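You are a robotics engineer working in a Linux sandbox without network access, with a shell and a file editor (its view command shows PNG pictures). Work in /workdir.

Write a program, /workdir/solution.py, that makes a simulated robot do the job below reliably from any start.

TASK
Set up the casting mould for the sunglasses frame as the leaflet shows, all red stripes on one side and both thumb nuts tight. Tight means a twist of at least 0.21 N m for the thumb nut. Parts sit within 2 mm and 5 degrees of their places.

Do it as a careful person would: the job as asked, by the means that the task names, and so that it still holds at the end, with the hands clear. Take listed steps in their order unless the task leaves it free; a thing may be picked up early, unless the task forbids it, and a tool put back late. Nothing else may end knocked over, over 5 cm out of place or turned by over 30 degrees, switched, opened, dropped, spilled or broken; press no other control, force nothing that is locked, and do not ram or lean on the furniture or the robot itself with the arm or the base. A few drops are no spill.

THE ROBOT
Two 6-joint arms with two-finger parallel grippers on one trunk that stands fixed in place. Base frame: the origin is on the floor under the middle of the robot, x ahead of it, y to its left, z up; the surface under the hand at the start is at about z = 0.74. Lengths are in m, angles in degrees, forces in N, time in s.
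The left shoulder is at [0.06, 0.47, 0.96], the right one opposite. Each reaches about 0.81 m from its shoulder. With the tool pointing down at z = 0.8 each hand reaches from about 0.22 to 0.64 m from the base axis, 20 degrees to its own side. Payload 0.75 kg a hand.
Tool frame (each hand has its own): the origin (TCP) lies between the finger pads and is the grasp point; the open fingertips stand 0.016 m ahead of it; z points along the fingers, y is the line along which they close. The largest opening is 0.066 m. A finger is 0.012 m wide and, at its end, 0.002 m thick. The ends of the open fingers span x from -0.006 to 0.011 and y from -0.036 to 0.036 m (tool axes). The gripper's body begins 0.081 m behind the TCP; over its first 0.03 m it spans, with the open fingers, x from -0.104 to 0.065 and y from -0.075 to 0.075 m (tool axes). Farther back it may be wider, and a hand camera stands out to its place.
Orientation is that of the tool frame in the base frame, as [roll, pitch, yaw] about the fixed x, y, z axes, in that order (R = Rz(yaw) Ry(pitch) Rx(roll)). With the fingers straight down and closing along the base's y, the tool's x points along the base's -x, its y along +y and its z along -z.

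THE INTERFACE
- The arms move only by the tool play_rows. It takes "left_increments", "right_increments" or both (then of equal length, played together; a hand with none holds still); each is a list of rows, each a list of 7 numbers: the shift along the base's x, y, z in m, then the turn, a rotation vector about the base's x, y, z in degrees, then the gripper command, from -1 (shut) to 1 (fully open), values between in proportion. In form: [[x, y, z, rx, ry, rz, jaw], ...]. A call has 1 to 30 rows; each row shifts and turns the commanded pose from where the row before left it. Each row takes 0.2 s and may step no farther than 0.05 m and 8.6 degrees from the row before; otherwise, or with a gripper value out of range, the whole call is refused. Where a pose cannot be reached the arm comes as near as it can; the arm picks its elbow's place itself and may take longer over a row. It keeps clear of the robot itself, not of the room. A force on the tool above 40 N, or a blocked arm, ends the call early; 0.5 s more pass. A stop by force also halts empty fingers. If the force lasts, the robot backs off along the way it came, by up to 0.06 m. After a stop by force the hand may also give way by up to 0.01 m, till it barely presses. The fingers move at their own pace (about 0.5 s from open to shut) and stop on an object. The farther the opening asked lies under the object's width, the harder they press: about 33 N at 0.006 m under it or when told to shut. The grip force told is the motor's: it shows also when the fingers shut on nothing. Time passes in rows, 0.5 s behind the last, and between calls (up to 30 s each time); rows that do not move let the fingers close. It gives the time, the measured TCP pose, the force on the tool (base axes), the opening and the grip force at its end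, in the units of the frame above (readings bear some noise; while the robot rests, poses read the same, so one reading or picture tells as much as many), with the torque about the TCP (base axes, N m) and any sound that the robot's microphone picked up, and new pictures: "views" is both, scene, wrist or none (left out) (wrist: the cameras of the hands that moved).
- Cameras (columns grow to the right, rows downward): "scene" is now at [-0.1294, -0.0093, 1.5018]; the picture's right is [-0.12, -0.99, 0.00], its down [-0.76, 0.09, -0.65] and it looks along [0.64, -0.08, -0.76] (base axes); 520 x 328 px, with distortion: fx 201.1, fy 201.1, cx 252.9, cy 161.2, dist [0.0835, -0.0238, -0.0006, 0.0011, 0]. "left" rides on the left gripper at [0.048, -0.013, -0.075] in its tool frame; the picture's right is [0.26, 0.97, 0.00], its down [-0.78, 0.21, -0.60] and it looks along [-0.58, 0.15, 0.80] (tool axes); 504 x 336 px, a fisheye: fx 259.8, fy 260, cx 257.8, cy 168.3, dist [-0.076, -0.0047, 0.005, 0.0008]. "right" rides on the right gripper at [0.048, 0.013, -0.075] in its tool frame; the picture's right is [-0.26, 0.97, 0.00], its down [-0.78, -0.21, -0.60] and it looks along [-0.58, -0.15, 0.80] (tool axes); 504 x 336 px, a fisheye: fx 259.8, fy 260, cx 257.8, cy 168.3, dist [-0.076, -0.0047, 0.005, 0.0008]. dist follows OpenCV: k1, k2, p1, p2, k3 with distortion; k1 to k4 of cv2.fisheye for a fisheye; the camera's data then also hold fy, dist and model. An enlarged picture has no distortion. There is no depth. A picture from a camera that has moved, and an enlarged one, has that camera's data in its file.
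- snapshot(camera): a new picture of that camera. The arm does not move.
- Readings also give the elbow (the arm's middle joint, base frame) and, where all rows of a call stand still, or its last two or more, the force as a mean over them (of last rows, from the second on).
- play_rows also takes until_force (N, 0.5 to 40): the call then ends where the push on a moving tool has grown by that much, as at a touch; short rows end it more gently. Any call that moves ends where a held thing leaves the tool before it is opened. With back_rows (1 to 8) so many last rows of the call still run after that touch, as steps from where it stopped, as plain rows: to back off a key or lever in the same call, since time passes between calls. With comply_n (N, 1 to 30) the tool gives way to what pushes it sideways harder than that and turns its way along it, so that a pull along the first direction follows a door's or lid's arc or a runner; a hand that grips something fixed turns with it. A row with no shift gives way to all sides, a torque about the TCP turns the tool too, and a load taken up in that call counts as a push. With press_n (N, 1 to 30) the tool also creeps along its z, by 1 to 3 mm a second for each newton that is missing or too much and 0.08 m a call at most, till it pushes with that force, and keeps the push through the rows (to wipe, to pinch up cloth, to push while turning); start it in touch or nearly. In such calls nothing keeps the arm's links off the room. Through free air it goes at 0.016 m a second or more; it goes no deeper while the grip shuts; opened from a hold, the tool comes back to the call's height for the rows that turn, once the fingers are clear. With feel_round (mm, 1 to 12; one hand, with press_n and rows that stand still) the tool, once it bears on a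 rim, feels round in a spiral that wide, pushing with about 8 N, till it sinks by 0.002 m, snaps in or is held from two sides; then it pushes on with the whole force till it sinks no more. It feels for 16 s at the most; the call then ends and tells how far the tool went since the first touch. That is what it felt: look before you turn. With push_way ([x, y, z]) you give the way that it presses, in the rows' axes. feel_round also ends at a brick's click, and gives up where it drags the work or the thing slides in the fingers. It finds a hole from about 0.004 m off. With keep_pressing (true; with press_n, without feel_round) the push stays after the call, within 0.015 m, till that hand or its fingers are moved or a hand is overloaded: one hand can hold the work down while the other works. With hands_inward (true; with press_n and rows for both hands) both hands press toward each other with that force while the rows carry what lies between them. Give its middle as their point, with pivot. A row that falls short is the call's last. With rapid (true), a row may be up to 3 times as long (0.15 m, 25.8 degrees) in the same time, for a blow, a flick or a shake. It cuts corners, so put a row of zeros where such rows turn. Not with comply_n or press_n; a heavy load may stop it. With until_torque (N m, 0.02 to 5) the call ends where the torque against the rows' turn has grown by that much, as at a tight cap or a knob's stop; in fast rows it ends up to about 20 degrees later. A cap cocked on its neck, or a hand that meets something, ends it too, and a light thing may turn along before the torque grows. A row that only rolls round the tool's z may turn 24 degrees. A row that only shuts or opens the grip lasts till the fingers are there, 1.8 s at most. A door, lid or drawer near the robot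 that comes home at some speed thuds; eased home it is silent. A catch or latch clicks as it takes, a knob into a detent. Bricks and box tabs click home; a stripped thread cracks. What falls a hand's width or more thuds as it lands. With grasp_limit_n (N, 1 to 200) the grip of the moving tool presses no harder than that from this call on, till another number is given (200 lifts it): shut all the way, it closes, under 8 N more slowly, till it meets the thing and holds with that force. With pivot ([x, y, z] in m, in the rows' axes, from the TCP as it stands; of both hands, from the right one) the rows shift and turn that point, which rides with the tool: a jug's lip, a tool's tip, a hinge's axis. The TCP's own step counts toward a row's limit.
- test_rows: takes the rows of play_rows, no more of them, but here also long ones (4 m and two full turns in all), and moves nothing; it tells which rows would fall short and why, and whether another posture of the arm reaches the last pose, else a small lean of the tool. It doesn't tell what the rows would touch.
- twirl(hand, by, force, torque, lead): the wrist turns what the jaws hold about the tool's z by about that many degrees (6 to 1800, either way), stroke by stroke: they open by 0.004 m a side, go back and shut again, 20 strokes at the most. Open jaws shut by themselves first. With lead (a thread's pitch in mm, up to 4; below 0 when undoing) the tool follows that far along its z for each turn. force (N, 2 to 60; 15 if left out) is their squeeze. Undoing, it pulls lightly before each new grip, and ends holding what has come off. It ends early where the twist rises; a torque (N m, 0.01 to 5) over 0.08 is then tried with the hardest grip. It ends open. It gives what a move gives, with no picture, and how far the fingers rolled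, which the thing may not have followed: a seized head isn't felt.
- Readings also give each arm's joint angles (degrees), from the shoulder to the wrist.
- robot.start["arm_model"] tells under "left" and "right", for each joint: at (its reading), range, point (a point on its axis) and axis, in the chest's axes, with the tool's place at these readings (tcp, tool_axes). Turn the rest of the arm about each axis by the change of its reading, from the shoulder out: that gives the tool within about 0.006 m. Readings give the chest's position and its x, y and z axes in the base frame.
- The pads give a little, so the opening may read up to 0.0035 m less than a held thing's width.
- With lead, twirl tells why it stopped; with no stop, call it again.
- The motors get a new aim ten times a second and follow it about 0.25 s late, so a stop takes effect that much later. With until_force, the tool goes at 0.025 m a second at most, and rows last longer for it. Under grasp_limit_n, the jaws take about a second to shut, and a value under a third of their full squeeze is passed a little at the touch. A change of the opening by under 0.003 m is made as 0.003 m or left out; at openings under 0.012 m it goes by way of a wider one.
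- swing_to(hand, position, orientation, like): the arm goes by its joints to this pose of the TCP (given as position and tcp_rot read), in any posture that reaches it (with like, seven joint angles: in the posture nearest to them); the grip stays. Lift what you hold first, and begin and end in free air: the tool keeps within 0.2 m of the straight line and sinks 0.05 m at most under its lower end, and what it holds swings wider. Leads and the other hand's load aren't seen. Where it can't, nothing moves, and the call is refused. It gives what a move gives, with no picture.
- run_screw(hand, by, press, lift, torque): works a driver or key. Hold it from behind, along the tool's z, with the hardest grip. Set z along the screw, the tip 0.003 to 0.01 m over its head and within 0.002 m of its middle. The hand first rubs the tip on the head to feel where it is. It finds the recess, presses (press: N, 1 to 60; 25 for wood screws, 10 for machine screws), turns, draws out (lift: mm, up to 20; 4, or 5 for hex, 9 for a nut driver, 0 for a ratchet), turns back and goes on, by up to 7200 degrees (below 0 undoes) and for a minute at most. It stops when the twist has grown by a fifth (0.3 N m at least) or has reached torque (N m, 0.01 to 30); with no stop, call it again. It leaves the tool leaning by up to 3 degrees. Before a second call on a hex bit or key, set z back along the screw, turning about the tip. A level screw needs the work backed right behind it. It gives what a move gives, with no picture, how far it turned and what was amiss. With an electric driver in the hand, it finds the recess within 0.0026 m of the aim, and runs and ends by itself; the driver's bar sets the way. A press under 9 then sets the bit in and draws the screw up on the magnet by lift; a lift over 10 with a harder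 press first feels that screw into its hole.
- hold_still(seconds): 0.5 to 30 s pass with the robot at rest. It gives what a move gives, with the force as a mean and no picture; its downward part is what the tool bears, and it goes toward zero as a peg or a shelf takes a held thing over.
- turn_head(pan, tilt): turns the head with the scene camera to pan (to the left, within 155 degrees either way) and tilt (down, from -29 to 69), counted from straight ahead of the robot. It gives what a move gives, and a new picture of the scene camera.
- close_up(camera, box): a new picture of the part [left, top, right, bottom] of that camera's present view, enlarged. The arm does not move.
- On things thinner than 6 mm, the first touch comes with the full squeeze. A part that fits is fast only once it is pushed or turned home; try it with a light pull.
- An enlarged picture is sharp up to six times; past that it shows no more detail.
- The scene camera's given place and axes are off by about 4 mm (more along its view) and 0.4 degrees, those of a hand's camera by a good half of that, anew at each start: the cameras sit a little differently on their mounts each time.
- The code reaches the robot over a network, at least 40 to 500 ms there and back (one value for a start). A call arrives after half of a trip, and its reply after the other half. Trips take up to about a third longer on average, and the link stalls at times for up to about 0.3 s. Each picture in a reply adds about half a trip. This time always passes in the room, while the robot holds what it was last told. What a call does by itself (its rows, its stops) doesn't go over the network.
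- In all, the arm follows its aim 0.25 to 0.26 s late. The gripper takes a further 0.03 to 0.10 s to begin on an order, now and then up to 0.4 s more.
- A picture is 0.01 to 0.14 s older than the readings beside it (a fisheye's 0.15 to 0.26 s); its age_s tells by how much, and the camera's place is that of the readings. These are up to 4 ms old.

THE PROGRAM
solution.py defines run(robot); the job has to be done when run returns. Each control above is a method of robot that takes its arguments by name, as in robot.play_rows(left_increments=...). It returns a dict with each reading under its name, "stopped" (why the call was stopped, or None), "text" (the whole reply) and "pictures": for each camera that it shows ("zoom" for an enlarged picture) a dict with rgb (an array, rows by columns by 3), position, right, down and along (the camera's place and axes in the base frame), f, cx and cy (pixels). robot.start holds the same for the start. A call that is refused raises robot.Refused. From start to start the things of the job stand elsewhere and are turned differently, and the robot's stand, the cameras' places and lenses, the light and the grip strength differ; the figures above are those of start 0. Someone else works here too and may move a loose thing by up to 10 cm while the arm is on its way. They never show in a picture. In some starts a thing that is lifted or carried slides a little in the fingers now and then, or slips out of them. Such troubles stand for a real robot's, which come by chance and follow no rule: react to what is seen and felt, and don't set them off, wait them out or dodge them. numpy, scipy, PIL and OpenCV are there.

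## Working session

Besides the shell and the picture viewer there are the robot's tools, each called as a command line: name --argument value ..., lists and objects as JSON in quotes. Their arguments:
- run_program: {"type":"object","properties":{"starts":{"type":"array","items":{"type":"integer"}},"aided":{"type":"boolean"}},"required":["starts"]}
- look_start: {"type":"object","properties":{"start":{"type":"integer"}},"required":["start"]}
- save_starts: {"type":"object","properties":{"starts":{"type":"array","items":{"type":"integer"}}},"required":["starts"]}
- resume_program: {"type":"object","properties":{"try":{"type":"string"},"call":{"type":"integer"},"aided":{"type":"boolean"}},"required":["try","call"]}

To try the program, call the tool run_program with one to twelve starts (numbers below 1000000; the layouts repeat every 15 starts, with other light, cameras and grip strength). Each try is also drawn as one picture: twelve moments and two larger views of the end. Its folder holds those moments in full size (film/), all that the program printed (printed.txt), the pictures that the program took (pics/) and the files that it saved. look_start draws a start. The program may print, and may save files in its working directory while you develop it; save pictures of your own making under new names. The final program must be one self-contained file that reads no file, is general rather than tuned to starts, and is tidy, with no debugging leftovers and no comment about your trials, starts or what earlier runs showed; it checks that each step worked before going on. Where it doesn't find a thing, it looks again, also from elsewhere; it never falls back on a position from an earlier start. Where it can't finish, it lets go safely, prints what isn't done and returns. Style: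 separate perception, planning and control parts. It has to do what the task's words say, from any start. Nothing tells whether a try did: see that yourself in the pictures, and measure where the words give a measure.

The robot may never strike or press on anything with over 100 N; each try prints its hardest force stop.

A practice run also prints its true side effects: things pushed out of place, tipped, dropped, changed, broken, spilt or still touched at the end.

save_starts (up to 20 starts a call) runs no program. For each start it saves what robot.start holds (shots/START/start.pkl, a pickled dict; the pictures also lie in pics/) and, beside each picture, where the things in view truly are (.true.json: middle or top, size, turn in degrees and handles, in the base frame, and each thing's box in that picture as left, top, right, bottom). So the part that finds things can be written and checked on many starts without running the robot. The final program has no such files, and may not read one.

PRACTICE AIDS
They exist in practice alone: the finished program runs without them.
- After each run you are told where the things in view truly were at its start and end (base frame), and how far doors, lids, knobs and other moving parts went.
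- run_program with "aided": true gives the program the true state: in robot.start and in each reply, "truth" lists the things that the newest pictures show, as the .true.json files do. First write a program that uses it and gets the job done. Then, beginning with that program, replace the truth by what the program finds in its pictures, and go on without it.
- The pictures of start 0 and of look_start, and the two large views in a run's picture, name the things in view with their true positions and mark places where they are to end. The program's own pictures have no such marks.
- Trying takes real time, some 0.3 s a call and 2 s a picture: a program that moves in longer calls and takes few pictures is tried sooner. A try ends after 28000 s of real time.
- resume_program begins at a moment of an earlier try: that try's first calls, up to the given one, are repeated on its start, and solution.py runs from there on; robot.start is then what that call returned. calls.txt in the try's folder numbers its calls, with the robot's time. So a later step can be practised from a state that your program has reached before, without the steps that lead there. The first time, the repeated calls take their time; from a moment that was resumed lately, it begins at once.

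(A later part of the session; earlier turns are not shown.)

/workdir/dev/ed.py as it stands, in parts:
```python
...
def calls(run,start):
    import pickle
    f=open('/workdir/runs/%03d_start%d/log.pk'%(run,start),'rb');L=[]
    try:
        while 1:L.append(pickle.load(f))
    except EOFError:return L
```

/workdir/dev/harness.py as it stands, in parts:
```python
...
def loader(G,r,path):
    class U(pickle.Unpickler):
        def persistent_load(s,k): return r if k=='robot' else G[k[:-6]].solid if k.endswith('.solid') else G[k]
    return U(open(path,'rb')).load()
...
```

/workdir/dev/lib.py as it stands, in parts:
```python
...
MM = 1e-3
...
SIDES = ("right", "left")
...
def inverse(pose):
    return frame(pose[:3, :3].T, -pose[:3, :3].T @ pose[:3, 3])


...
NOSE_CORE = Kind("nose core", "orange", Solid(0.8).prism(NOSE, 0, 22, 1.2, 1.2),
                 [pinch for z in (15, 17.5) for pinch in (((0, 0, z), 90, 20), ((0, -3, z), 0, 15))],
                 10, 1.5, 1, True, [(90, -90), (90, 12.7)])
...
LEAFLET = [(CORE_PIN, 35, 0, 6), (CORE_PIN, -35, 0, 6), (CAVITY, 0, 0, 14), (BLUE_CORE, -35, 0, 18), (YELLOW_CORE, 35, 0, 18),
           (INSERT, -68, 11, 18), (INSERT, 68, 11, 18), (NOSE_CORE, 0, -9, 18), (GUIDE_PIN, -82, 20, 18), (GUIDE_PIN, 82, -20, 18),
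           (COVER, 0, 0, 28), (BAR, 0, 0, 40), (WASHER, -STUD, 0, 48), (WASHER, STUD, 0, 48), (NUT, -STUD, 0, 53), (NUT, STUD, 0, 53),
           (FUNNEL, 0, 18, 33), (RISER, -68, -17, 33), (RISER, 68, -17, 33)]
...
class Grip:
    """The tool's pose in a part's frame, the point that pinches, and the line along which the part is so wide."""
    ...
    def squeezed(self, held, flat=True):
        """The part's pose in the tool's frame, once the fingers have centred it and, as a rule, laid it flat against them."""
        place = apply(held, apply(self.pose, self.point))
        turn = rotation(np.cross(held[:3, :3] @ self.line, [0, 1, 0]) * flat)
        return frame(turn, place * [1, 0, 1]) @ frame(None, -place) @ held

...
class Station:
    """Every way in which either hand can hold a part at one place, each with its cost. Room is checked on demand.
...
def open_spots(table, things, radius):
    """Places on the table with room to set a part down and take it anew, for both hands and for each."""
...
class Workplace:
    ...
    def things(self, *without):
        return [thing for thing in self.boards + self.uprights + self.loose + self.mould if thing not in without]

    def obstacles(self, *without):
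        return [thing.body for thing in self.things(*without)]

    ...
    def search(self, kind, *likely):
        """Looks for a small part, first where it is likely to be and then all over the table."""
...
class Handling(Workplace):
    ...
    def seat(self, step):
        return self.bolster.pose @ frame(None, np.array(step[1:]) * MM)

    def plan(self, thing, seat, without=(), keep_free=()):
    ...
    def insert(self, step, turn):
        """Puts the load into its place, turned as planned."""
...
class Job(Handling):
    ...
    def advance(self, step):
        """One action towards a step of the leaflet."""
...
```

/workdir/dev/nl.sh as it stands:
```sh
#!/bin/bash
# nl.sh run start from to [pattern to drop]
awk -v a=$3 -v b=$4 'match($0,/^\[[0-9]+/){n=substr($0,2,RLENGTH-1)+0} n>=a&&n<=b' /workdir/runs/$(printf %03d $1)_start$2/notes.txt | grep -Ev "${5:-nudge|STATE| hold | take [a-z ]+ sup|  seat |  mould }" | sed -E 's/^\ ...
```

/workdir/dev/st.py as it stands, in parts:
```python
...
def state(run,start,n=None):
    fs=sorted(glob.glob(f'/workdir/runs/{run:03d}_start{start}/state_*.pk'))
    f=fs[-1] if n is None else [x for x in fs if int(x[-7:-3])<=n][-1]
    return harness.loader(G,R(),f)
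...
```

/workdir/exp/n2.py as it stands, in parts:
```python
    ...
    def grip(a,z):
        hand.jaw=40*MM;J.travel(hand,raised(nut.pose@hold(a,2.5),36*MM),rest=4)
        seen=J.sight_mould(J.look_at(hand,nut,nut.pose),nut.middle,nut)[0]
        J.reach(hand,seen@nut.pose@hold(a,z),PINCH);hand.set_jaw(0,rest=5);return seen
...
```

View /workdir/v/a.png

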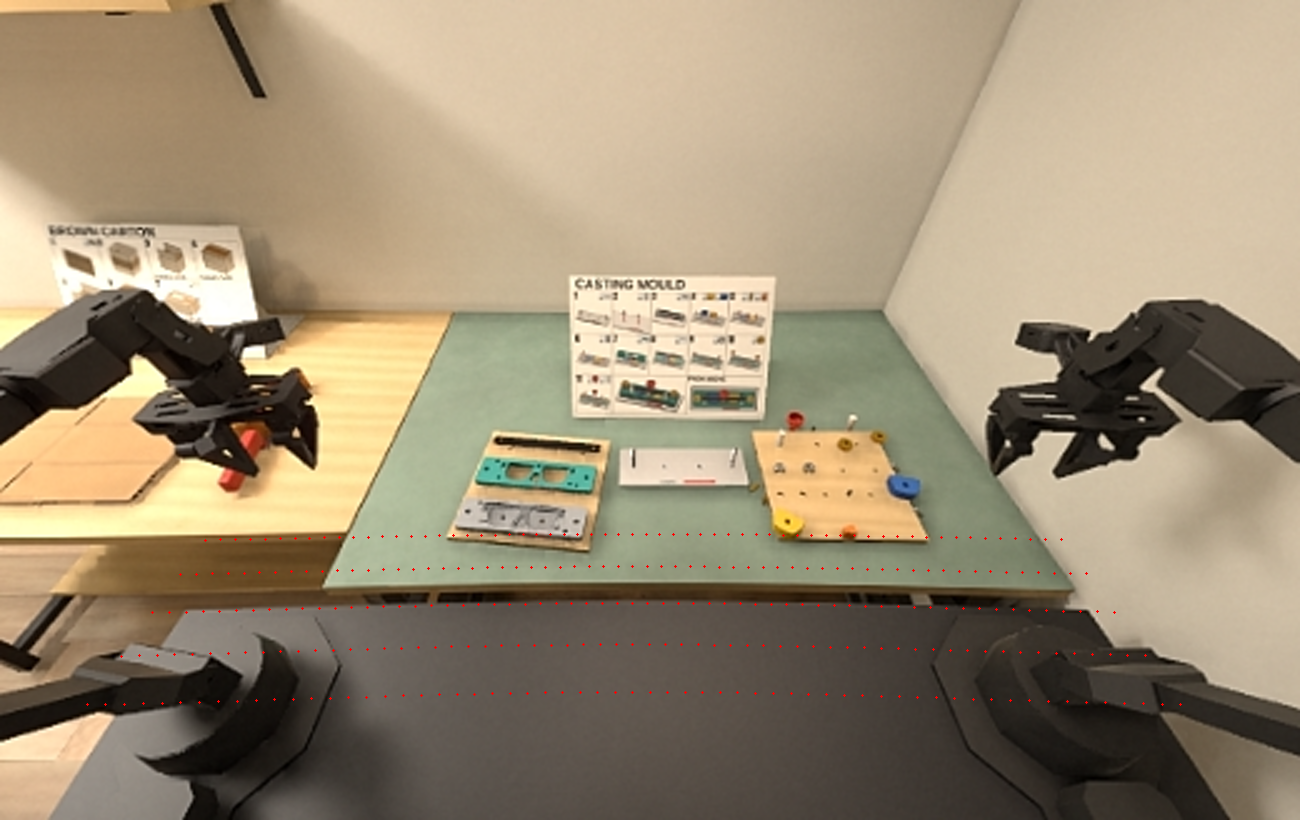

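```bash
cd /workdir; sed -n 47,62p src/e_survey.py; W=170 dev/nl.sh 29 3 451 466 'STATE|nudge'; echo; W=170 dev/nl.sh 29 12 385 526 'STATE|nudge|fit (sight_mould|check_hold|pinch|judged)|carry|pinch'
```

```text
    def uprights(self, bolster, things):
        """The wall at the table's right edge and the leaflet that stands behind the bolster."""
        x, y = np.moveaxis(self.places - bolster[:2, 3], -1, 0)
        edge = self.places[self.top & (np.abs(x) < 0.1), 1].min()
        found = [Thing(Solid(20).prism(box(1400, 100, 0, 0, -50), 0, 700).finish(), flat_frame(0.3, edge, TABLE, 0), colours=COLOURS)]
        covered = ~self.bare & (x > 0.06) & (x < 0.36) & (np.abs(y) < 0.45)
        for thing in things:
            covered &= ~self.covered_by(apply(thing.pose, 1.1 * thing.solid.corners))
        regions, count = ndimage.label(ndimage.binary_opening(covered, np.ones((21, 21))))
        if count:
            foot = self.places[regions == np.bincount(regions[regions > 0]).argmax()] / MM
            foot = foot[ConvexHull(foot).vertices]
            found.append(Thing(Solid(20).loft([(foot, 0), (foot + [50, 0], 320)]).finish(), frame(None, UP * TABLE), colours=COLOURS))
        return found


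451 fit sight_mould mm [0.2 0.16 0.71] deg [0.68 -0.64 -0.08] sup 0.67 n 1691
451 fit measure mm [0.23 -0.26 1.08] deg [0.15 -0.29 0.13] sup 0.74 n 213
451 seat hinge insert side 0.4 high 1.1..1.1 lean 0.3 sup 0.74 n 213 2
451 TRUTH hinge i [476 -114 770] hinge i [481 22 769]
451 step 7 nose core
451 plan nose core right cost 0.69 w20 final True lean 5>5 q [45. 56. 53. 4. 69. 133.] end [459. -44. 758.]
454 fit pinch mm [-0.24 -0.2 0.22] deg [-0.25 0.06 0.24] sup 0.71 n 339
461 pinch [-1.36 0.09 -1.54] [0.13 0.56 0.07]
465 fit check_hold mm [0.93 0.13 0.11] deg [-0.47 -0.17 0.45] sup 0.75 n 351
465 fit check_hold mm [0.93 0.13 0.11] deg [-0.47 -0.17 0.45] sup 0.75 n 351
465 fit check_hold mm [0.93 0.11 0.11] deg [0.11 -0.17 0.41] sup 0.75 n 351
465 carry 7 nose core
465 replan nose core None
465 TROUBLE the nose core cannot be put aside
465 carry 7 nose core

390 replan hinge insert right cost 0.72 w10 final True lean 4>4 q [49. 56. 52. 5. 69. -43.] end [426. -21. 758.]
401 near [0.35 -0.01 3.57] [0.01 -0.01 -0.07]
402 sink [1.91 0.72 5.25] [0.21 -0.19 0.23]
403 bear 0.7 3 [1.22 -0.06 5.25] [0.11 0.01 0.14]
404 bear 1.3 3 [0.95 0.41 4.95] [0.22 -0.09 0.05]
405 bear 0.7 8 [0.53 0.76 4.33] [0.32 -0.09 0.06]
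406 bear 2 3 [-0.26 1.49 3.43] [0.21 0.11 0.06]
407 bear 2.8 3 [-1.05 1.77 2.69] [0.4 0.22 0.29]
408 sink [-0.47 3.19 1.6] [0.62 -0.17 0.37]
409 bear 0.6 4 [-0.69 2.27 2.02] [0.41 -0.07 0.47]
410 bear 0.6 9 [-0.97 1.72 1.83] [0.32 -0.08 0.27]
411 bear 0.6 16 [-0.81 4.4 -0.03] [0.82 -0.15 0.48]
412 home [-0.61 2.83 0.08] [0.73 -0.07 0.18]
413 centre [-0.62 2.75 -0.02] [0.73 -0.07 0.18]
414 centre [-0.52 2.85 -0.02] [0.73 -0.07 0.18]
415 centre [-0.49 3.2 -0.32] [0.84 -0.27 0.17]
416 centre [-0.54 3.17 -0.24] [0.82 -0.06 0.28]
422 fit measure mm [-0.22 0.97 -1.65] deg [1.99 -4.47 -1.02] sup 0.40 n 193
422 seat hinge insert side 2.0 high -2.1..-1.2 lean 4.9 sup 0.40 n 193 2
422 TRUTH hinge i [430 -22 769]
426 fit measure mm [-0.78 0.98 -2.49] deg [1.9 -7.45 -1.24] sup 0.35 n 360
426 seat hinge insert side 3.7 high -3.2..-1.9 lean 7.7 sup 0.35 n 360 4
426 TRUTH hinge i [430 -22 769]
429 fit measure mm [0.04 -0.25 -3.25] deg [-2.95 0.57 -1.42] sup 0.28 n 511
429 seat hinge insert side 1.0 high -3.6..-3.0 lean 3.0 sup 0.28 n 511 6
429 TRUTH hinge i [430 -22 769]
433 fit measure mm [0.05 1.05 -1.43] deg [2.67 -0.48 0.16] sup 0.25 n 722
433 seat hinge insert side 1.1 high -1.7..-1.2 lean 2.7 sup 0.25 n 722 8
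433 TRUTH hinge i [430 -22 769]
433 TROUBLE the hinge insert is not to be seen in its place
433 step 5 hinge insert
450 plan hinge insert left cost 5.76 w10 final False lean 10>10 q [-39. 35. 101. -13. 41. 93.] end [374. 160. 743.]
473 centre [0.49 6.61 6.65] [-71.35 -35.6 -5.36]
474 centre [4.25 4.15 6.76] [-71.86 -36.5 -5.52]
475 centre [1.97 5.65 2.16] [-71.5 -36.28 -5.35]
476 centre [3.02 5.39 -0.09] [-71.7 -36.26 -5.11]
482 fit measure mm [0.37 -0.07 4.03] deg [-0.92 3.53 2.4] sup 0.22 n 232
482 seat hinge insert side 1.9 high 3.7..4.3 lean 3.6 sup 0.22 n 232 2
482 TRUTH hinge i [435 -22 771]
486 fit measure mm [-0.46 0.15 1.24] deg [-0.92 -2.27 0.22] sup 0.14 n 405
486 seat hinge insert side 1.4 high 1.0..1.4 lean 2.4 sup 0.14 n 405 4
486 TRUTH hinge i [435 -22 771]
489 fit measure mm [-0.25 1. 2.19] deg [-3.09 -4.95 0.15] sup 0.15 n 570
489 seat hinge insert side 3.1 high 1.6..2.7 lean 5.8 sup 0.15 n 570 6
489 TRUTH hinge i [435 -22 771] bolster [417 -92 775]
492 fit measure mm [-0.09 0.74 5.23] deg [1.54 5.76 -0.82] sup 0.15 n 872
492 seat hinge insert side 2.2 high 4.7..5.7 lean 6.0 sup 0.15 n 872 8
492 TRUTH hinge i [435 -22 771]
492 TROUBLE the hinge insert is not to be seen in its place
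492 step 5 hinge insert
509 plan hinge insert left cost 4.31 w10 final False lean 40>50 q [-63. 54. 77. 42. 81. 41.] end [380. 170. 740.]
525 replan hinge insert None
525 TROUBLE the hinge insert cannot be put aside
```

```bash
cd /workdir; ls runs/029_start12/dbg_04[0-5]* | head -40 | xargs -n1 basename | tr '\n' ' '; cat > dev/mt.py <<'E'
import sys,cv2,numpy as np,glob
# mt.py RUN START call:name ... -> v/a.png (first 504 px of each dbg picture, or all with +)
run,st=int(sys.argv[1]),sys.argv[2];ims=[]
for a in sys.argv[3:]:
    s=st
    if '/' in a: s,a=a.split('/')
    c,n=(a.rstrip('+').split(':')+[''])[:2]
    f=sorted(glob.glob('/workdir/runs/%03d_start%s/dbg_%04d_%s*.jpg'%(run,s,int(c),n)))[0];im=cv2.imread(f)
    for k in range(im.shape[1]//504 if a.endswith('+') else 1):
        t=cv2.resize(im[:,504*k:504*k+504],(400,400),interpolation=cv2.INTER_AREA);cv2.putText(t,s+'/'+a,(5,15),0,.5,(0,255,255),1);ims.append(t)
n=min(len(ims),3)
while len(ims)%n: ims.append(ims[0]*0)
cv2.imwrite('/workdir/v/a.png',np.vstack([np.hstack(ims[i:i+n]) for i in range(0,len(ims),n)]))
E
python3 dev/mt.py 29 12 396:check 422:meas 426:meas 429:meas 433:meas 450:j
```

```text
dbg_0422_measure.jpg dbg_0422_sight_mould.jpg dbg_0426_measure.jpg dbg_0426_sight_mould.jpg dbg_0429_measure.jpg dbg_0429_sight_mould.jpg dbg_0433_measure.jpg dbg_0433_sight_mould.jpg dbg_0454_pinch.jpg Traceback (most recent call last):
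  File "/workdir/dev/mt.py", line 8, in <module>
    f=sorted(glob.glob('/workdir/runs/%03d_start%s/dbg_%04d_%s*.jpg'%(run,s,int(c),n)))[0];im=cv2.imread(f)
      ~~~~~~~~~~~~~~~~~~~~~~~~~~~~~~~~~~~~~~~~~~~~~~~~~~~~~~~~~~~~~~~~~~~~~~~~~~~~~~~~~^^^
IndexError: list index out of range
```

```bash
cd /workdir; ls runs/029_start12/dbg_03[89]* | xargs -n1 basename | tr '\n' ' '; W=170 dev/nl.sh 29 12 372 402 'STATE|nudge|carry'; python3 dev/mt.py 29 12 395:check 422:meas 426:meas 429:meas 433:meas 454:p
```

```text
dbg_0381_pinch.jpg dbg_0390_check_hold.jpg dbg_0395_check_hold.jpg dbg_0395_sight_mould.jpg 372 home [-0.33 -0.27 0.09] [-0.25 0.42 0.01]
378 fit sight_mould mm [1.22 -0.18 0.62] deg [-0.38 0.36 -0.16] sup 0.73 n 2678
378 fit measure mm [0.07 0.08 -0.66] deg [0.69 0.85 0.46] sup 0.73 n 770
378 seat yellow lens core side 0.6 high -1.1..-0.1 lean 1.1 sup 0.73 n 770 2
378 TRUTH blue le [417 -57 769] yellow [417 -126 769] core pi [416 -126 760] core pi [417 -56 760]
378 step 5 hinge insert
378 plan hinge insert right cost 0.82 w10 final True lean 5>5 q [48. 56. 52. 6. 68. -43.] end [426. -21. 758.]
381 fit pinch mm [-0.34 0.41 0.32] deg [0.2 -0.43 1.25] sup 0.74 n 297
386 pinch [-0.87 -0.5 -0.61] [-0.21 0.6 0.19]
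390 fit check_hold mm [0.7 0.08 -0.1] deg [-0.31 -0.22 0.25] sup 0.62 n 173
390 fit check_hold mm [0.72 0.08 -0.13] deg [-0.31 -0.23 0.26] sup 0.62 n 176
390 fit check_hold mm [0.72 0.09 -0.13] deg [-0.57 -0.23 0.27] sup 0.62 n 174
390 replan hinge insert right cost 0.72 w10 final True lean 4>4 q [49. 56. 52. 5. 69. -43.] end [426. -21. 758.]
395 fit check_hold mm [0.08 0.02 -0.15] deg [0.09 -0.06 -0.06] sup 0.78 n 178
395 fit check_hold mm [0.09 0.02 -0.17] deg [0.09 -0.07 -0.06] sup 0.78 n 178
395 fit sight_mould mm [-0.07 -0.21 -0.54] deg [-0.01 0.04 -0.03] sup 0.72 n 856
401 near [0.35 -0.01 3.57] [0.01 -0.01 -0.07]
402 sink [1.91 0.72 5.25] [0.21 -0.19 0.23]
```

View /workdir/v/a.png

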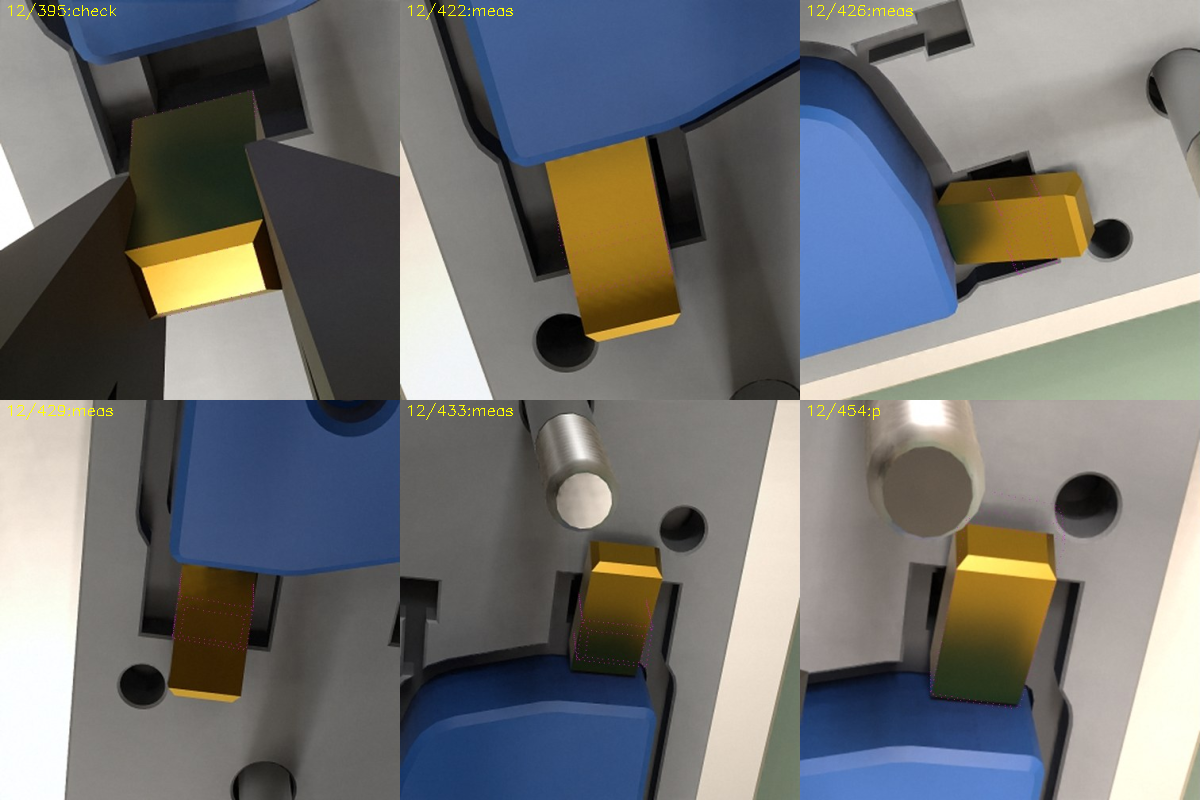

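```bash
cd /workdir; cat dev/st.py; cat > dev/ins.py <<'E'
import re,sys,numpy as np,glob
# statistics of insertions: errors in radial/tangential frame
np.set_printoptions(precision=1,suppress=True,linewidth=200)
rows=[]
for run in sys.argv[2:]:
  for d in sorted(glob.glob('/workdir/runs/%03d_start*'%int(run))):
    cur=None
    for l in open(d+'/notes.txt'):
        m=re.search(r'\[(\d+).*\] +replan (.*?) (left|right) cost.*? w(\d+) final True lean \d+>(\d+) q \[(.*?)\]',l)
        if m: cur=dict(st=d.split('start')[1],n=int(m.group(1)),name=m.group(2),side=m.group(3),w=int(m.group(4)),lean=int(m.group(5)),q=np.array(m.group(6).split(),float),ev=[]);rows.append(cur);continue
        m=re.search(r'\] +(near|sink|bear|home|centre|peck) .*?\[(.*?)\]',l)
        if m and cur:
            e=np.array(m.group(2).split(),float);a=np.radians(cur['q'][0]);cur['ev'].append((m.group(1),np.array([e[0]*np.cos(a)+e[1]*np.sin(a),-e[0]*np.sin(a)+e[1]*np.cos(a),e[2]])))
        if cur and 'TROUBLE' in l: cur['bad']=l.split('TROUBLE')[1].strip()[-22:];cur=None
        if cur and re.search(r'\] +step',l): cur=None
for r in rows:
    if re.search(sys.argv[1],r['name']) and r['ev']:
        ev=r['ev'];near=ev[0][1];s=ev[1][1];h=[e for k,e in ev if k=='home'];nb=sum(k=='bear' for k,e in ev)
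        print('%2s %4d %s %s w%d l%2d q2 %2.0f near %s sink %s bears %d home %s %s'%(r['st'],r['n'],r['name'][:5],r['side'][0],r['w'],r['lean'],r['q'][2],near[:2],s,nb,h[0] if h else '',r.get('bad','')))
E
python3 dev/ins.py 'pin|insert|riser' 29 | sed -E 's/\[ +/[/g; s/ +/ /g'
```

```text
import sys,glob,numpy as np,types,cv2
sys.path.insert(0,'/workdir/dev')
np.set_printoptions(precision=2,suppress=True,linewidth=200)
G={'__name__':'lib'};exec(compile(open('/workdir/dev/lib.py').read(),'/workdir/dev/lib.py','exec'),G)
import harness
class R:
    class Refused(Exception): pass
def state(run,start,n=None):
    fs=sorted(glob.glob(f'/workdir/runs/{run:03d}_start{start}/state_*.pk'))
    f=fs[-1] if n is None else [x for x in fs if int(x[-7:-3])<=n][-1]
    return harness.loader(G,R(),f)
globals().update({k:v for k,v in G.items() if not k.startswith('__')})
 1 170 core r w8 l45 q2 67 near [-0.3 0.2] sink [-0.7 0.3 9.2] bears 3 home [0. 0.3 0.9] 
 1 220 core r w8 l38 q2 66 near [-0.4 -0.1] sink [0.4 -0.7 8.1] bears 2 home [-0. -0.7 1.5] 
 1 384 hinge r w10 l 5 q2 56 near [0.4 -0.1] sink [0.1 -0.1 5.6] bears 3 home [-1.4 -0.4 0.6] 
11 186 core r w8 l 0 q2 83 near [0.3 -0.3] sink [2. -0.4 7.8] bears 2 home [0.3 -0.7 -0.3] 
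11 220 core r w8 l 1 q2 61 near [-1.6 -0.3] sink [-0.1 -0.3 4. ] bears 0 home [0.1 -0.2 1. ] 
11 395 hinge r w10 l 5 q2 49 near [-0.1 0.2] sink [1.3 0.5 4.8] bears 3 home [-0.1 -0.1 0.1] 
11 427 hinge r w10 l 1 q2 88 near [-0.3 0. ] sink [-0.5 -0.1 4.3] bears 3 home [-0.1 -0.9 1.2] 
11 532 guide r w6 l10 q2 54 near [-0.3 1.6] sink [0.2 0.6 8.8] bears 6 home [-0.7 0.1 8.4] not go into its place
11 555 guide r w6 l10 q2 54 near [1.3 0. ] sink [1.5 0.1 8.2] bears 12 home [-0.6 -0.1 6.6] 
11 602 guide r w6 l 1 q2 98 near [0.8 -0.2] sink [0.8 -0.3 9.4] bears 6 home [0.6 -0.3 8.9] not go into its place
11 626 guide r w6 l 1 q2 98 near [0.3 -0.1] sink [0. -0.1 8.3] bears 1 home [-0.5 -0.5 -1.1] 
11 1451 riser r w12 l 5 q2 61 near [0.3 -0.2] sink [-0.1 -1. 3.6] bears 0 home [0.1 -0.4 0.4] 
11 1520 riser r w12 l61 q2 77 near [-0.1 -0.2] sink [-1. -0.2 4.9] bears 1 home [-0.6 -0.6 -0.3] ld is not where it was
12 189 core r w8 l 1 q2 83 near [0.3 0.1] sink [0.3 -0.3 8.1] bears 4 home [-0.4 -0.5 1.3] 
12 220 core r w8 l 0 q2 62 near [-0.9 -0.6] sink [0.7 -0.3 9.3] bears 2 home [0.1 0.6 1. ] 
12 390 hinge r w10 l 4 q2 52 near [0.2 -0.3] sink [1.8 -1. 5.2] bears 8 home [1.7 2.3 0.1] o be seen in its place
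14 146 core r w8 l 1 q2 74 near [0.3 0.1] sink [0.7 0.3 4.9] bears 0 home [0.7 0. 1. ] 
14 184 core r w8 l 5 q2 56 near [-0.5 0.3] sink [0. 0.4 7.5] bears 2 home [-0.1 0.1 0.9] 
14 355 hinge r w10 l15 q2 57 near [0. 0.1] sink [0.2 0.3 3.6] bears 2 home [0.1 0.4 0.6] 
14 386 hinge r w10 l 5 q2 86 near [-0. 0.2] sink [-0.2 0.9 4.2] bears 5 home [-0.1 0.3 1.1] 
14 479 guide l w6 l 5 q2 62 near [0.3 -0.2] sink [1.4 0.5 7.3] bears 1 home [0.8 0.4 -2.1] 
14 523 guide r w6 l 0 q2 90 near [0.2 0.1] sink [-0.1 0.1 7.9] bears 1 home [-0.4 0.2 0.4] 
14 1270 riser r w12 l10 q2 56 near [0.1 0.3] sink [0. 0.3 5.1] bears 1 home [-0.1 0. 1. ] 
14 1303 riser r w12 l59 q2 64 near [-0. -0.] sink [0.6 -0.3 3.8] bears 0 home [0.7 -0.7 0.4] 
 3 161 core r w8 l 0 q2 55 near [-0.1 -0.3] sink [0.2 -0.8 6.8] bears 1 home [-0.2 -0.1 -0.2] 
 3 197 core r w8 l40 q2 61 near [-0.2 0.4] sink [0.4 -0.7 6. ] bears 4 home [-0. -0.3 1.4] 
 3 392 hinge r w10 l30 q2 52 near [-0.3 -0.1] sink [1. 0.2 4.9] bears 4 home [0.4 -0.3 1.2] 
 3 428 hinge r w10 l 5 q2 68 near [-0.2 -0.3] sink [0.7 0.1 3.3] bears 2 home [0.4 -0.3 0.6] 
 6 176 core r w8 l 0 q2 84 near [-0.3 -0.1] sink [-0.5 0.3 4.2] bears 1 home [0.3 0.1 1.5] 
 6 205 core r w8 l40 q2 67 near [0.2 -0.3] sink [0.1 -0.1 8.4] bears 5 home [-0.2 -0.5 1.5] 
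 6 387 hinge r w10 l 4 q2 54 near [-0.2 1.1] sink [-0.1 1.1 5.4] bears 6 home [-0.3 -0.2 0.3] 
 6 427 hinge r w10 l 1 q2 89 near [-1. -1.3] sink [0.1 0.1 4.1] bears 3 home [0.2 -0.1 0.8] 
 6 507 guide r w6 l11 q2 60 near [0.2 0.1] sink [2.2 -0.1 9.7] bears 2 home [0.7 -0.3 -0.4] 
 6 544 guide r w6 l 0 q2 98 near [0.5 -1. ] sink [1.6 -0.8 11.2] bears 5 home [0.1 0.1 0.9] 
 6 1186 riser r w12 l 1 q2 60 near [0.2 -0.2] sink [1.8 0.5 7.2] bears 3 home [0.4 -0.1 -0. ] 
 6 1218 riser r w12 l 2 q2 99 near [-0.3 -0.2] sink [-0.3 -0.5 3.7] bears 0 home [-0.1 -0.3 -1.7] 
 8 151 core r w8 l 1 q2 72 near [0.1 -0. ] sink [0.6 0.6 5.7] bears 0 home [-0.4 0.2 1.2] 
 8 186 core r w8 l21 q2 80 near [0.3 -0.8] sink [1.9 -0.5 9.2] bears 6 home [-0.4 0.4 8.1] not go into its place
 8 208 core r w8 l21 q2 79 near [0.1 0.3] sink [0.5 0.2 9.1] bears 1 home [0.3 0.1 1.5] 
 8 369 hinge r w10 l16 q2 56 near [-0.7 0.2] sink [2.6 1.2 6.2] bears 6 home [1.2 0.5 5.1] not go into its place
 8 392 hinge r w10 l16 q2 57 near [-0.8 -0.4] sink [0.9 0.2 5.4] bears 4 home [0.2 -0.8 0.8] 
 8 435 hinge r w10 l 1 q2 82 near [0.4 0.1] sink [0.3 -1.5 3.5] bears 2 home [0.3 -0.7 0.8] 
 8 578 guide r w6 l20 q2 56 near [-1.1 -0.4] sink [0.8 0.8 9.6] bears 6 home [0.5 2. 8.9] not go into its place
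 8 601 guide r w6 l20 q2 56 near [1. -0.6] sink [-0. 1.5 9.2] bears 6 home [-0.5 0.4 8.9] not go into its place
 8 657 guide r w6 l16 q2 48 near [-0.2 0.3] sink [1.5 -0. 9.3] bears 5 home [0.6 -0.5 -1.6] 
 8 700 guide r w6 l 1 q2 89 near [0.1 -0.2] sink [0.4 0.1 9.8] bears 6 home [-1.2 0.6 9.7] not go into its place
 8 721 guide r w6 l 0 q2 90 near [-0.2 -0.5] sink [1.6 -0.6 9.7] bears 6 home [0.5 -0.3 9.7] not go into its place
 8 769 guide r w6 l 1 q2 90 near [-0.1 0. ] sink [-0.6 0.5 9.3] bears 6 home [0.4 0.3 9.1] not go into its place
 8 789 guide r w6 l 1 q2 90 near [-0.3 0.1] sink [0.5 -0.1 10.2] bears 6 home [-0.1 0.8 10.1] not go into its place
 8 837 guide r w6 l 0 q2 90 near [0.3 0.2] sink [-0.2 -1.4 10.4] bears 2 home [-0.3 -0.5 0.4] 
 8 1533 riser r w12 l10 q2 61 near [0.8 -0.3] sink [1.9 1. 6.8] bears 6 home [-1.1 -0.4 6.3] not go into its place
 8 1556 riser r w12 l10 q2 61 near [0.2 0.6] sink [1.1 0.8 6.8] bears 6 home [-0.4 -0.1 6.7] not go into its place
 8 1610 riser r w12 l10 q2 60 near [-0.4 -0.3] sink [-0.1 -1. 6.1] bears 1 home [-0.3 -0.8 -0.1] 
 8 1677 riser r w12 l58 q2 70 near [0.1 -0.1] sink [0.8 0.1 7.7] bears 6 home [-0.2 0.1 0.4] 
```

```bash
cd /workdir; W=120 dev/nl.sh 29 8 686 860 'STATE|nudge|carry|bear|TRUTH|replan|sink|centre' | awk '!(/check_hold/ && $1==p){print} /check_hold/{p=$1}' | head -48; ls runs/029_start8/dbg_0[78]*check* | xargs -n1 basename | tr '\n' ' '
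```

```text
688 fit pinch mm [0.1 1.54 0.07] deg [-0.16 0.1 -0.1] sup 0.73 n 174
696 pinch [-0.51 -0.08 1.2] [-0.13 0.35 0.]
700 fit check_hold mm [-0.21 0.1 -0.36] deg [0.82 -0.2 -0.] sup 0.69 n 68
706 fit check_hold mm [0.01 0. 0.01] deg [-0.45 -0.08 0.] sup 0.58 n 68
706 fit sight_mould mm [-0.18 0.25 0.17] deg [0.13 -0.51 -0.1] sup 0.68 n 3006
710 near [0.19 -0.04 4.04] [-0.46 0.46 0.01]
718 home [-1.23 -0.46 9.67] [-1.02 0.72 -0.29]
718 TROUBLE the guide pin does not go into its place
726 fit check_hold mm [-0.1 -0.01 -0.12] deg [-0.18 -0.74 0.01] sup 0.68 n 64
726 fit sight_mould mm [0.12 -0.19 0.01] deg [0.08 -0.55 -0.03] sup 0.69 n 2785
734 near [0.29 -0.48 4.69] [0.01 0.1 0.]
742 home [0.51 0.14 9.7] [-0.17 0.23 0.11]
742 TROUBLE the guide pin does not go into its place
745 aside guide pin right cost 0.75 w6 final True lean 1>1 q [37. 55. 57. 1. 68. -138.] end [510. -133. 740.]
748 fit check_hold mm [-0.1 -0.01 -0.18] deg [-0.03 -1.08 0.01] sup 0.66 n 64
756 step 9 guide pin
756 plan guide pin right cost 0.60 w6 final True lean 0>0 q [47. 36. 90. 1. 54. -126.] end [377. -126. 758.]
760 fit pinch mm [0.96 1.91 0.26] deg [-0.18 0.04 -0.24] sup 0.73 n 174
765 pinch [-0.31 -0.05 -0.75] [0.26 -0.22 -0.13]
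769 fit check_hold mm [-0.27 0.12 -0.08] deg [0.02 -0.27 0.01] sup 0.75 n 67
775 fit check_hold mm [0.06 0. -0.14] deg [0.03 -0.07 0.] sup 0.65 n 64
775 fit sight_mould mm [-0.34 0.18 0.71] deg [0.08 -0.2 0.02] sup 0.71 n 1515
778 near [-0.1 -0.1 2.39] [-0.3 0.12 0.]
786 home [0.04 0.49 9.05] [-0.12 0.37 -0.09]
786 TROUBLE the guide pin does not go into its place
794 fit check_hold mm [-0.1 -0.01 -0.05] deg [0.18 -0.21 0.] sup 0.64 n 66
794 fit sight_mould mm [0.36 0.16 -0.36] deg [0.36 -0.44 0.19] sup 0.71 n 1507
800 near [-0.26 -0.21 1.45] [-0.33 0.2 0.06]
808 home [-0.68 0.43 10.12] [-0.4 0.61 -0.05]
808 TROUBLE the guide pin does not go into its place
811 aside guide pin right cost 0.75 w6 final True lean 1>1 q [37. 55. 57. 1. 67. -138.] end [510. -133. 740.]
814 fit check_hold mm [0. -0.01 -0.2] deg [-0.05 -0.19 -0.] sup 0.69 n 63
822 step 9 guide pin
822 plan guide pin right cost 0.60 w6 final True lean 0>0 q [47. 36. 90. 1. 54. -126.] end [377. -125. 758.]
826 fit pinch mm [0.41 1.24 0.29] deg [-0.2 0.01 -0.5] sup 0.75 n 174
833 pinch [-0.57 -0.11 -0.19] [0.19 0.01 -0.07]
837 fit check_hold mm [-0.17 0.13 0.01] deg [0.22 -0.22 -0.01] sup 0.73 n 65
843 fit check_hold mm [-0.04 -0.01 0.06] deg [-0.02 -0. 0.] sup 0.65 n 61
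843 fit sight_mould mm [-0.07 -0.04 -0.04] deg [0.15 -0.51 -0.14] sup 0.65 n 2147
848 near [0.02 0.37 2.47] [-0.16 0.19 -0.1]
853 home [0.19 -0.55 0.42] [-0.77 0.55 0.02]
859 fit sight_mould mm [0.14 0.08 0.53] deg [-0.13 -0.33 0.09] sup 0.66 n 2438
859 fit measure mm [0.07 0.21 0.35] deg [-0.27 0.07 -0.01] sup 0.70 n 118
859 seat guide pin side 0.3 high 0.3..0.4 lean 0.3 sup 0.70 n 118 2
859 step 10 cover plate
dbg_0700_check_hold.jpg dbg_0706_check_hold.jpg dbg_0726_check_hold.jpg dbg_0748_check_hold.jpg dbg_0769_check_hold.jpg dbg_0775_check_hold.jpg dbg_0794_check_hold.jpg dbg_0814_check_hold.jpg dbg_0837_check_hold.jpg dbg_0843_check_hold.jpg dbg_0893_check_hold.jpg dbg_0897_check_hold.jpg 
```

```bash
cd /workdir; python3 - <<'E'
import cv2,numpy as np
d='runs/029_start8/'
a=[cv2.imread(d+'dbg_%04d_%s.jpg'%k) for k in ((706,'check_hold'),(794,'check_hold'),(794,'sight_mould'))]
im=np.hstack([a[0][:,:504],a[1][:,:504],a[2][:,504:1008]])
g=(255*(im/255.)**0.6).astype(np.uint8)
cv2.imwrite('v/a.png',g)
E
```

```text
(no output)
```

View /workdir/v/a.png

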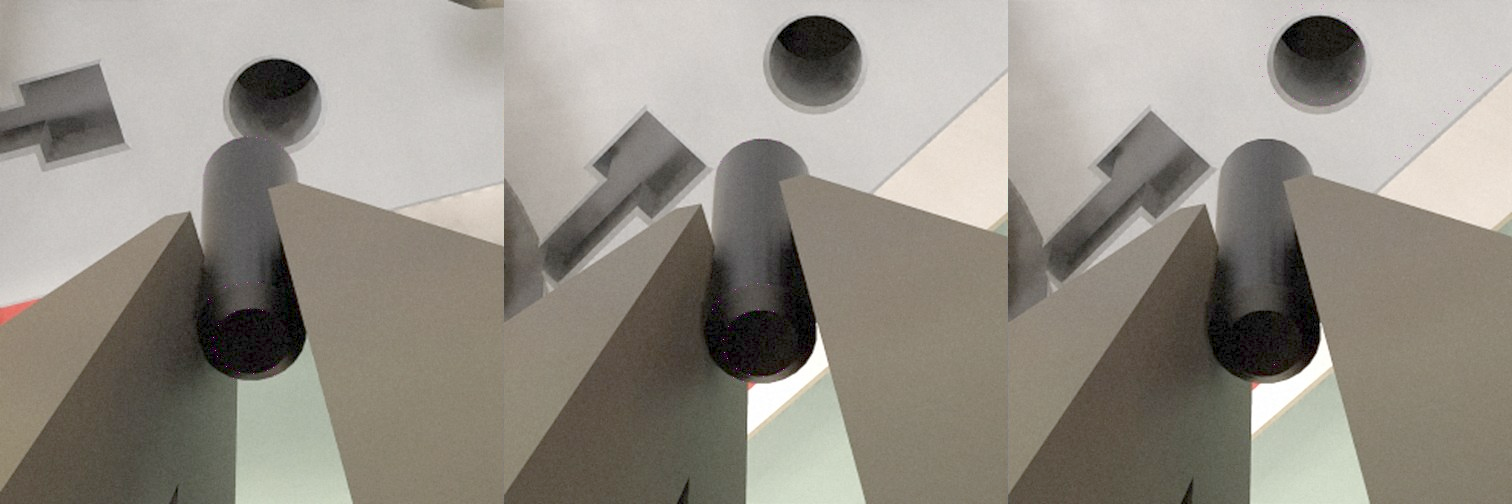

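```bash
cd /workdir; for r in "707 718" "776 786" "797 808" "844 853"; do W=110 dev/nl.sh 29 8 $r 'STATE|carry|TRUTH|replan|centre|TROUBLE|fit'; echo; done; python3 - <<'E'
import sys; sys.path.insert(0,'dev')
from st import *
J=state(29,3,451)
th=[t for t in J.loose if t.kind is NOSE_CORE][0]
mv=J.plan(th,J.seat(LEAFLET[7]));print(mv.cost,mv.grip.width,mv.grip.point,mv.grip.line)
held=mv.grip.squeezed(inverse(mv.grip.pose));print(held, inverse(mv.grip.pose))
print(mv.start, th.pose)
E
```

```text
707 nudge z36.6 err [0.82 -1.64 -0.16] [-0.37 0.34 -0.] dq [0.07 0.82 -0.34] F [-7. -10. 3.] w4.8
708 nudge z32.1 err [1.22 0.01 1.88] [-0.4 0.04 -0.09] dq [0.32 0.22 0.17] F [3. 1. 6.] w4.8
709 nudge z32.1 err [0.67 -0.27 0.75] [-0.37 0.35 0.01] dq [-0.15 0.14 -0.02] F [-4. -3. 4.] w4.8
710 nudge z32.1 err [0.1 -0.17 0.54] [-0.46 0.46 0.01] dq [0. 0.02 0.01] F [-7. -8. 2.] w4.8
710 near [0.19 -0.04 4.04] [-0.46 0.46 0.01]
711 nudge z24.6 err [0.36 0.08 3.79] [-0.77 0.29 -0.09] dq [0.19 0.58 -0.12] F [-9. -10. 8.] w4.8
711 sink [0.18 0.32 9.79] [-0.77 0.29 -0.09]
712 bear 0.7 3 [-0.73 -0.5 9.96] [-0.92 0.71 -0.19]
713 bear 1.3 3 [-0.97 -0.04 9.86] [-1.02 0.82 0.01]
714 bear 0.7 8 [-0.82 -0.14 9.77] [-1.03 0.72 0.01]
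715 bear 2 3 [-1.07 -0.4 9.76] [-1.11 0.83 0.01]
716 bear 2.8 3 [-0.38 0.3 9.67] [-0.93 0.61 -0.19]
717 bear 0.7 14 [-0.53 0.24 9.67] [-1.02 0.72 -0.29]
718 home [-1.23 -0.46 9.67] [-1.02 0.72 -0.29]

776 nudge z37.1 err [1.61 0.05 1.32] [0.34 0.01 0.29] dq [-0.03 0.46 -0.01] F [0. -2. 5.] w4.8
777 nudge z32.6 err [1.22 0.27 1.77] [0.01 -0.11 0.3] dq [0.18 0.48 0.04] F [-0. -1. 5.] w4.8
778 nudge z32.6 err [-0.14 0.01 -1.11] [-0.3 0.12 0.] dq [-0.01 0.35 0.01] F [-4. -3. 4.] w4.8
778 near [-0.1 -0.1 2.39] [-0.3 0.12 0.]
779 nudge z25.1 err [-0.59 0.49 3.35] [-0.13 0.37 0.11] dq [-0.09 0.28 0.17] F [-4. -4. 10.] w4.8
779 sink [-0.76 -0.11 9.35] [-0.13 0.37 0.11]
780 bear 0.7 3 [-0.61 0.07 9.37] [-0.18 0.29 0.11]
781 bear 1.3 3 [0.66 1.4 9.36] [0.06 0.11 0.11]
782 bear 0.7 8 [-0.06 0.55 9.18] [-0.25 0.21 0.21]
783 bear 2 3 [-0. 0.57 9.17] [-0.19 0.29 0.21]
784 bear 2.8 3 [0.1 0.47 9.17] [-0.19 0.29 0.21]
785 bear 0.7 14 [0.04 0.45 9.08] [-0.25 0.21 0.21]
786 home [0.04 0.49 9.05] [-0.12 0.37 -0.09]

797 nudge z31.6 err [-0.67 0.58 -1.77] [-0.3 0.42 0.06] dq [-0.01 0.55 -0.28] F [-10. -11. 2.] w4.8
798 nudge z31.6 err [-0.41 0.51 -1.68] [-0.22 0.36 0.06] dq [-0.01 -0.03 0.04] F [-6. -6. 2.] w4.8
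799 nudge z31.6 err [-0.09 -0.9 -2.02] [-0.44 0.03 -0.44] dq [0.02 0.07 -0.04] F [3. 2. 3.] w4.8
800 nudge z31.6 err [-0.33 0.06 -2.05] [-0.33 0.2 0.06] dq [0.02 -0.03 0.05] F [-1. -0. 4.] w4.8
800 near [-0.26 -0.21 1.45] [-0.33 0.2 0.06]
801 nudge z24.1 err [0.51 -0.06 4.22] [-0.05 0.25 0.06] dq [-0.12 0.15 -0.01] F [-8. -10. 10.] w4.8
801 sink [0.38 0.34 10.22] [-0.05 0.25 0.06]
802 bear 0.7 3 [-0.31 -0.34 10.33] [-0.38 0.48 0.06]
803 bear 1.3 3 [-0.51 -0.35 10.33] [-0.38 0.48 -0.04]
804 bear 0.7 8 [-0.37 -0.37 10.15] [-0.43 0.4 -0.04]
805 bear 2 3 [-0.06 0.15 10.23] [-0.22 0.36 0.16]
806 bear 2.8 3 [-0.65 0.58 10.22] [-0.32 0.56 0.16]
807 bear 0.7 14 [-0.68 0.39 10.15] [-0.52 0.45 0.15]
808 home [-0.68 0.43 10.12] [-0.4 0.61 -0.05]

844 nudge z35.9 err [0.22 -1.55 -1.95] [-0.04 0.25 -0.21] dq [-0.31 1.17 0.05] F [-8. -8. 2.] w4.8
845 nudge z31.4 err [-1.16 -1.44 -0.61] [-0.54 0.34 0.09] dq [0.15 0.4 -0.01] F [-5. -6. 5.] w4.8
846 nudge z31.4 err [0.7 0.45 -0.73] [-0.07 0.16 -0.] dq [0.14 0.01 0.] F [2. 1. 3.] w4.8
847 nudge z31.4 err [0.44 0.51 -0.93] [-0.16 0.19 -0.1] dq [0.02 0.04 -0.03] F [-2. -2. 0.] w4.8
848 nudge z31.4 err [0.29 0.23 -1.03] [-0.16 0.19 -0.1] dq [-0.03 -0.01 0.05] F [0. 0. 0.] w4.8
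848 near [0.02 0.37 2.47] [-0.16 0.19 -0.1]
849 nudge z23.9 err [-0.16 -1.35 4.41] [-0.42 0.08 0.2] dq [-0.07 0.23 0.05] F [-2. -2. 10.] w4.8
849 sink [0.89 -1.03 10.41] [-0.42 0.08 0.2]
850 bear 0.7 3 [-0.27 -1.9 8.11] [-0.72 0.42 0.1]
851 bear 1.3 3 [-0.36 -1.71 4.49] [-0.7 0.74 0.01]
852 nudge z16.9 err [-1.71 -0.82 2.14] [-0.99 0.53 -0.09] dq [0.14 0.33 0.17] F [-4. -7. 4.] w4.8
852 sink [-0.54 -1.82 1.14] [-0.99 0.53 -0.09]
853 home [0.19 -0.55 0.42] [-0.77 0.55 0.02]

0.6860697269439697 0.02 [0.   0.   0.02] [-0.  1.  0.]
[[-1.    0.    0.09  0.  ]
 [ 0.    1.    0.    0.  ]
 [-0.09  0.   -1.    0.03]
 [ 0.    0.    0.    1.  ]] [[-1.    0.    0.09  0.  ]
 [ 0.    1.    0.    0.  ]
 [-0.09  0.   -1.    0.03]
 [ 0.    0.    0.    1.  ]]
[[-0.73  0.68  0.    0.5 ]
 [-0.68 -0.73  0.   -0.41]
 [ 0.    0.    1.    0.75]
 [ 0.    0.    0.    1.  ]] [[-0.73  0.68  0.    0.5 ]
 [-0.68 -0.73  0.   -0.41]
 [ 0.    0.    1.    0.75]
 [ 0.    0.    0.    1.  ]]
```

```bash
cd /workdir; cat >> dev/st.py <<'E'
class Done(BaseException): pass
def replay(run,start,n,until):
    """Job from the state at call n whose robot gives the logged replies up to call `until`"""
    from ed import calls
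    L=calls(run,start)
    class Rp(R):
        k=n
        def __getattr__(s,name):
            def f(**kw):
                s.k+=1
                if s.k>until: raise Done()
                c=L[s.k];assert c['name']==name,(s.k,name,c['name']);r=dict(c['r'])
                if r.get('pictures'): r['pictures']={k:{**p,'rgb':cv2.imdecode(p['rgb'],1)} for k,p in r['pictures'].items()}
                return r
            return f
    return harness.loader(G,Rp(),f'/workdir/runs/{run:03d}_start{start}/state_{n:04d}.pk')
E
python3 - <<'E'
import sys; sys.path.insert(0,'dev')
from st import *
J=replay(29,3,451,465)
J.advance(LEAFLET[7])
l=J.load;print(l.held,np.linalg.det(l.held[:3,:3]),l.hand.width)
g=Grip(inverse(l.held),l.grip.point,l.grip.line,l.grip.width)
models=[J.models[s] for s in SIDES]
S=Station(models,l.thing.kind,[g],J.seat(LEAFLET[7]),J.obstacles(l.thing),30*MM,1.5*MM,2.5*MM);print(S.costs)
print(J.plan(l.thing,J.seat(LEAFLET[7])),J.plan(l.thing,None))
print(open_spots(J.table,J.things(l.thing),l.thing.solid.radius))
E
```

```text
[[-1.   -0.01  0.08  0.  ]
 [-0.01  1.   -0.01  0.  ]
 [-0.08 -0.01 -1.    0.03]
 [ 0.    0.    0.    1.  ]] 0.9999999999999988 0.0187
[[[0.03  inf]]

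 [[ inf  inf]]]
None None
[array([ 0.59, -0.02]), array([ 0.58, -0.11]), array([0.59, 0.03])]
```

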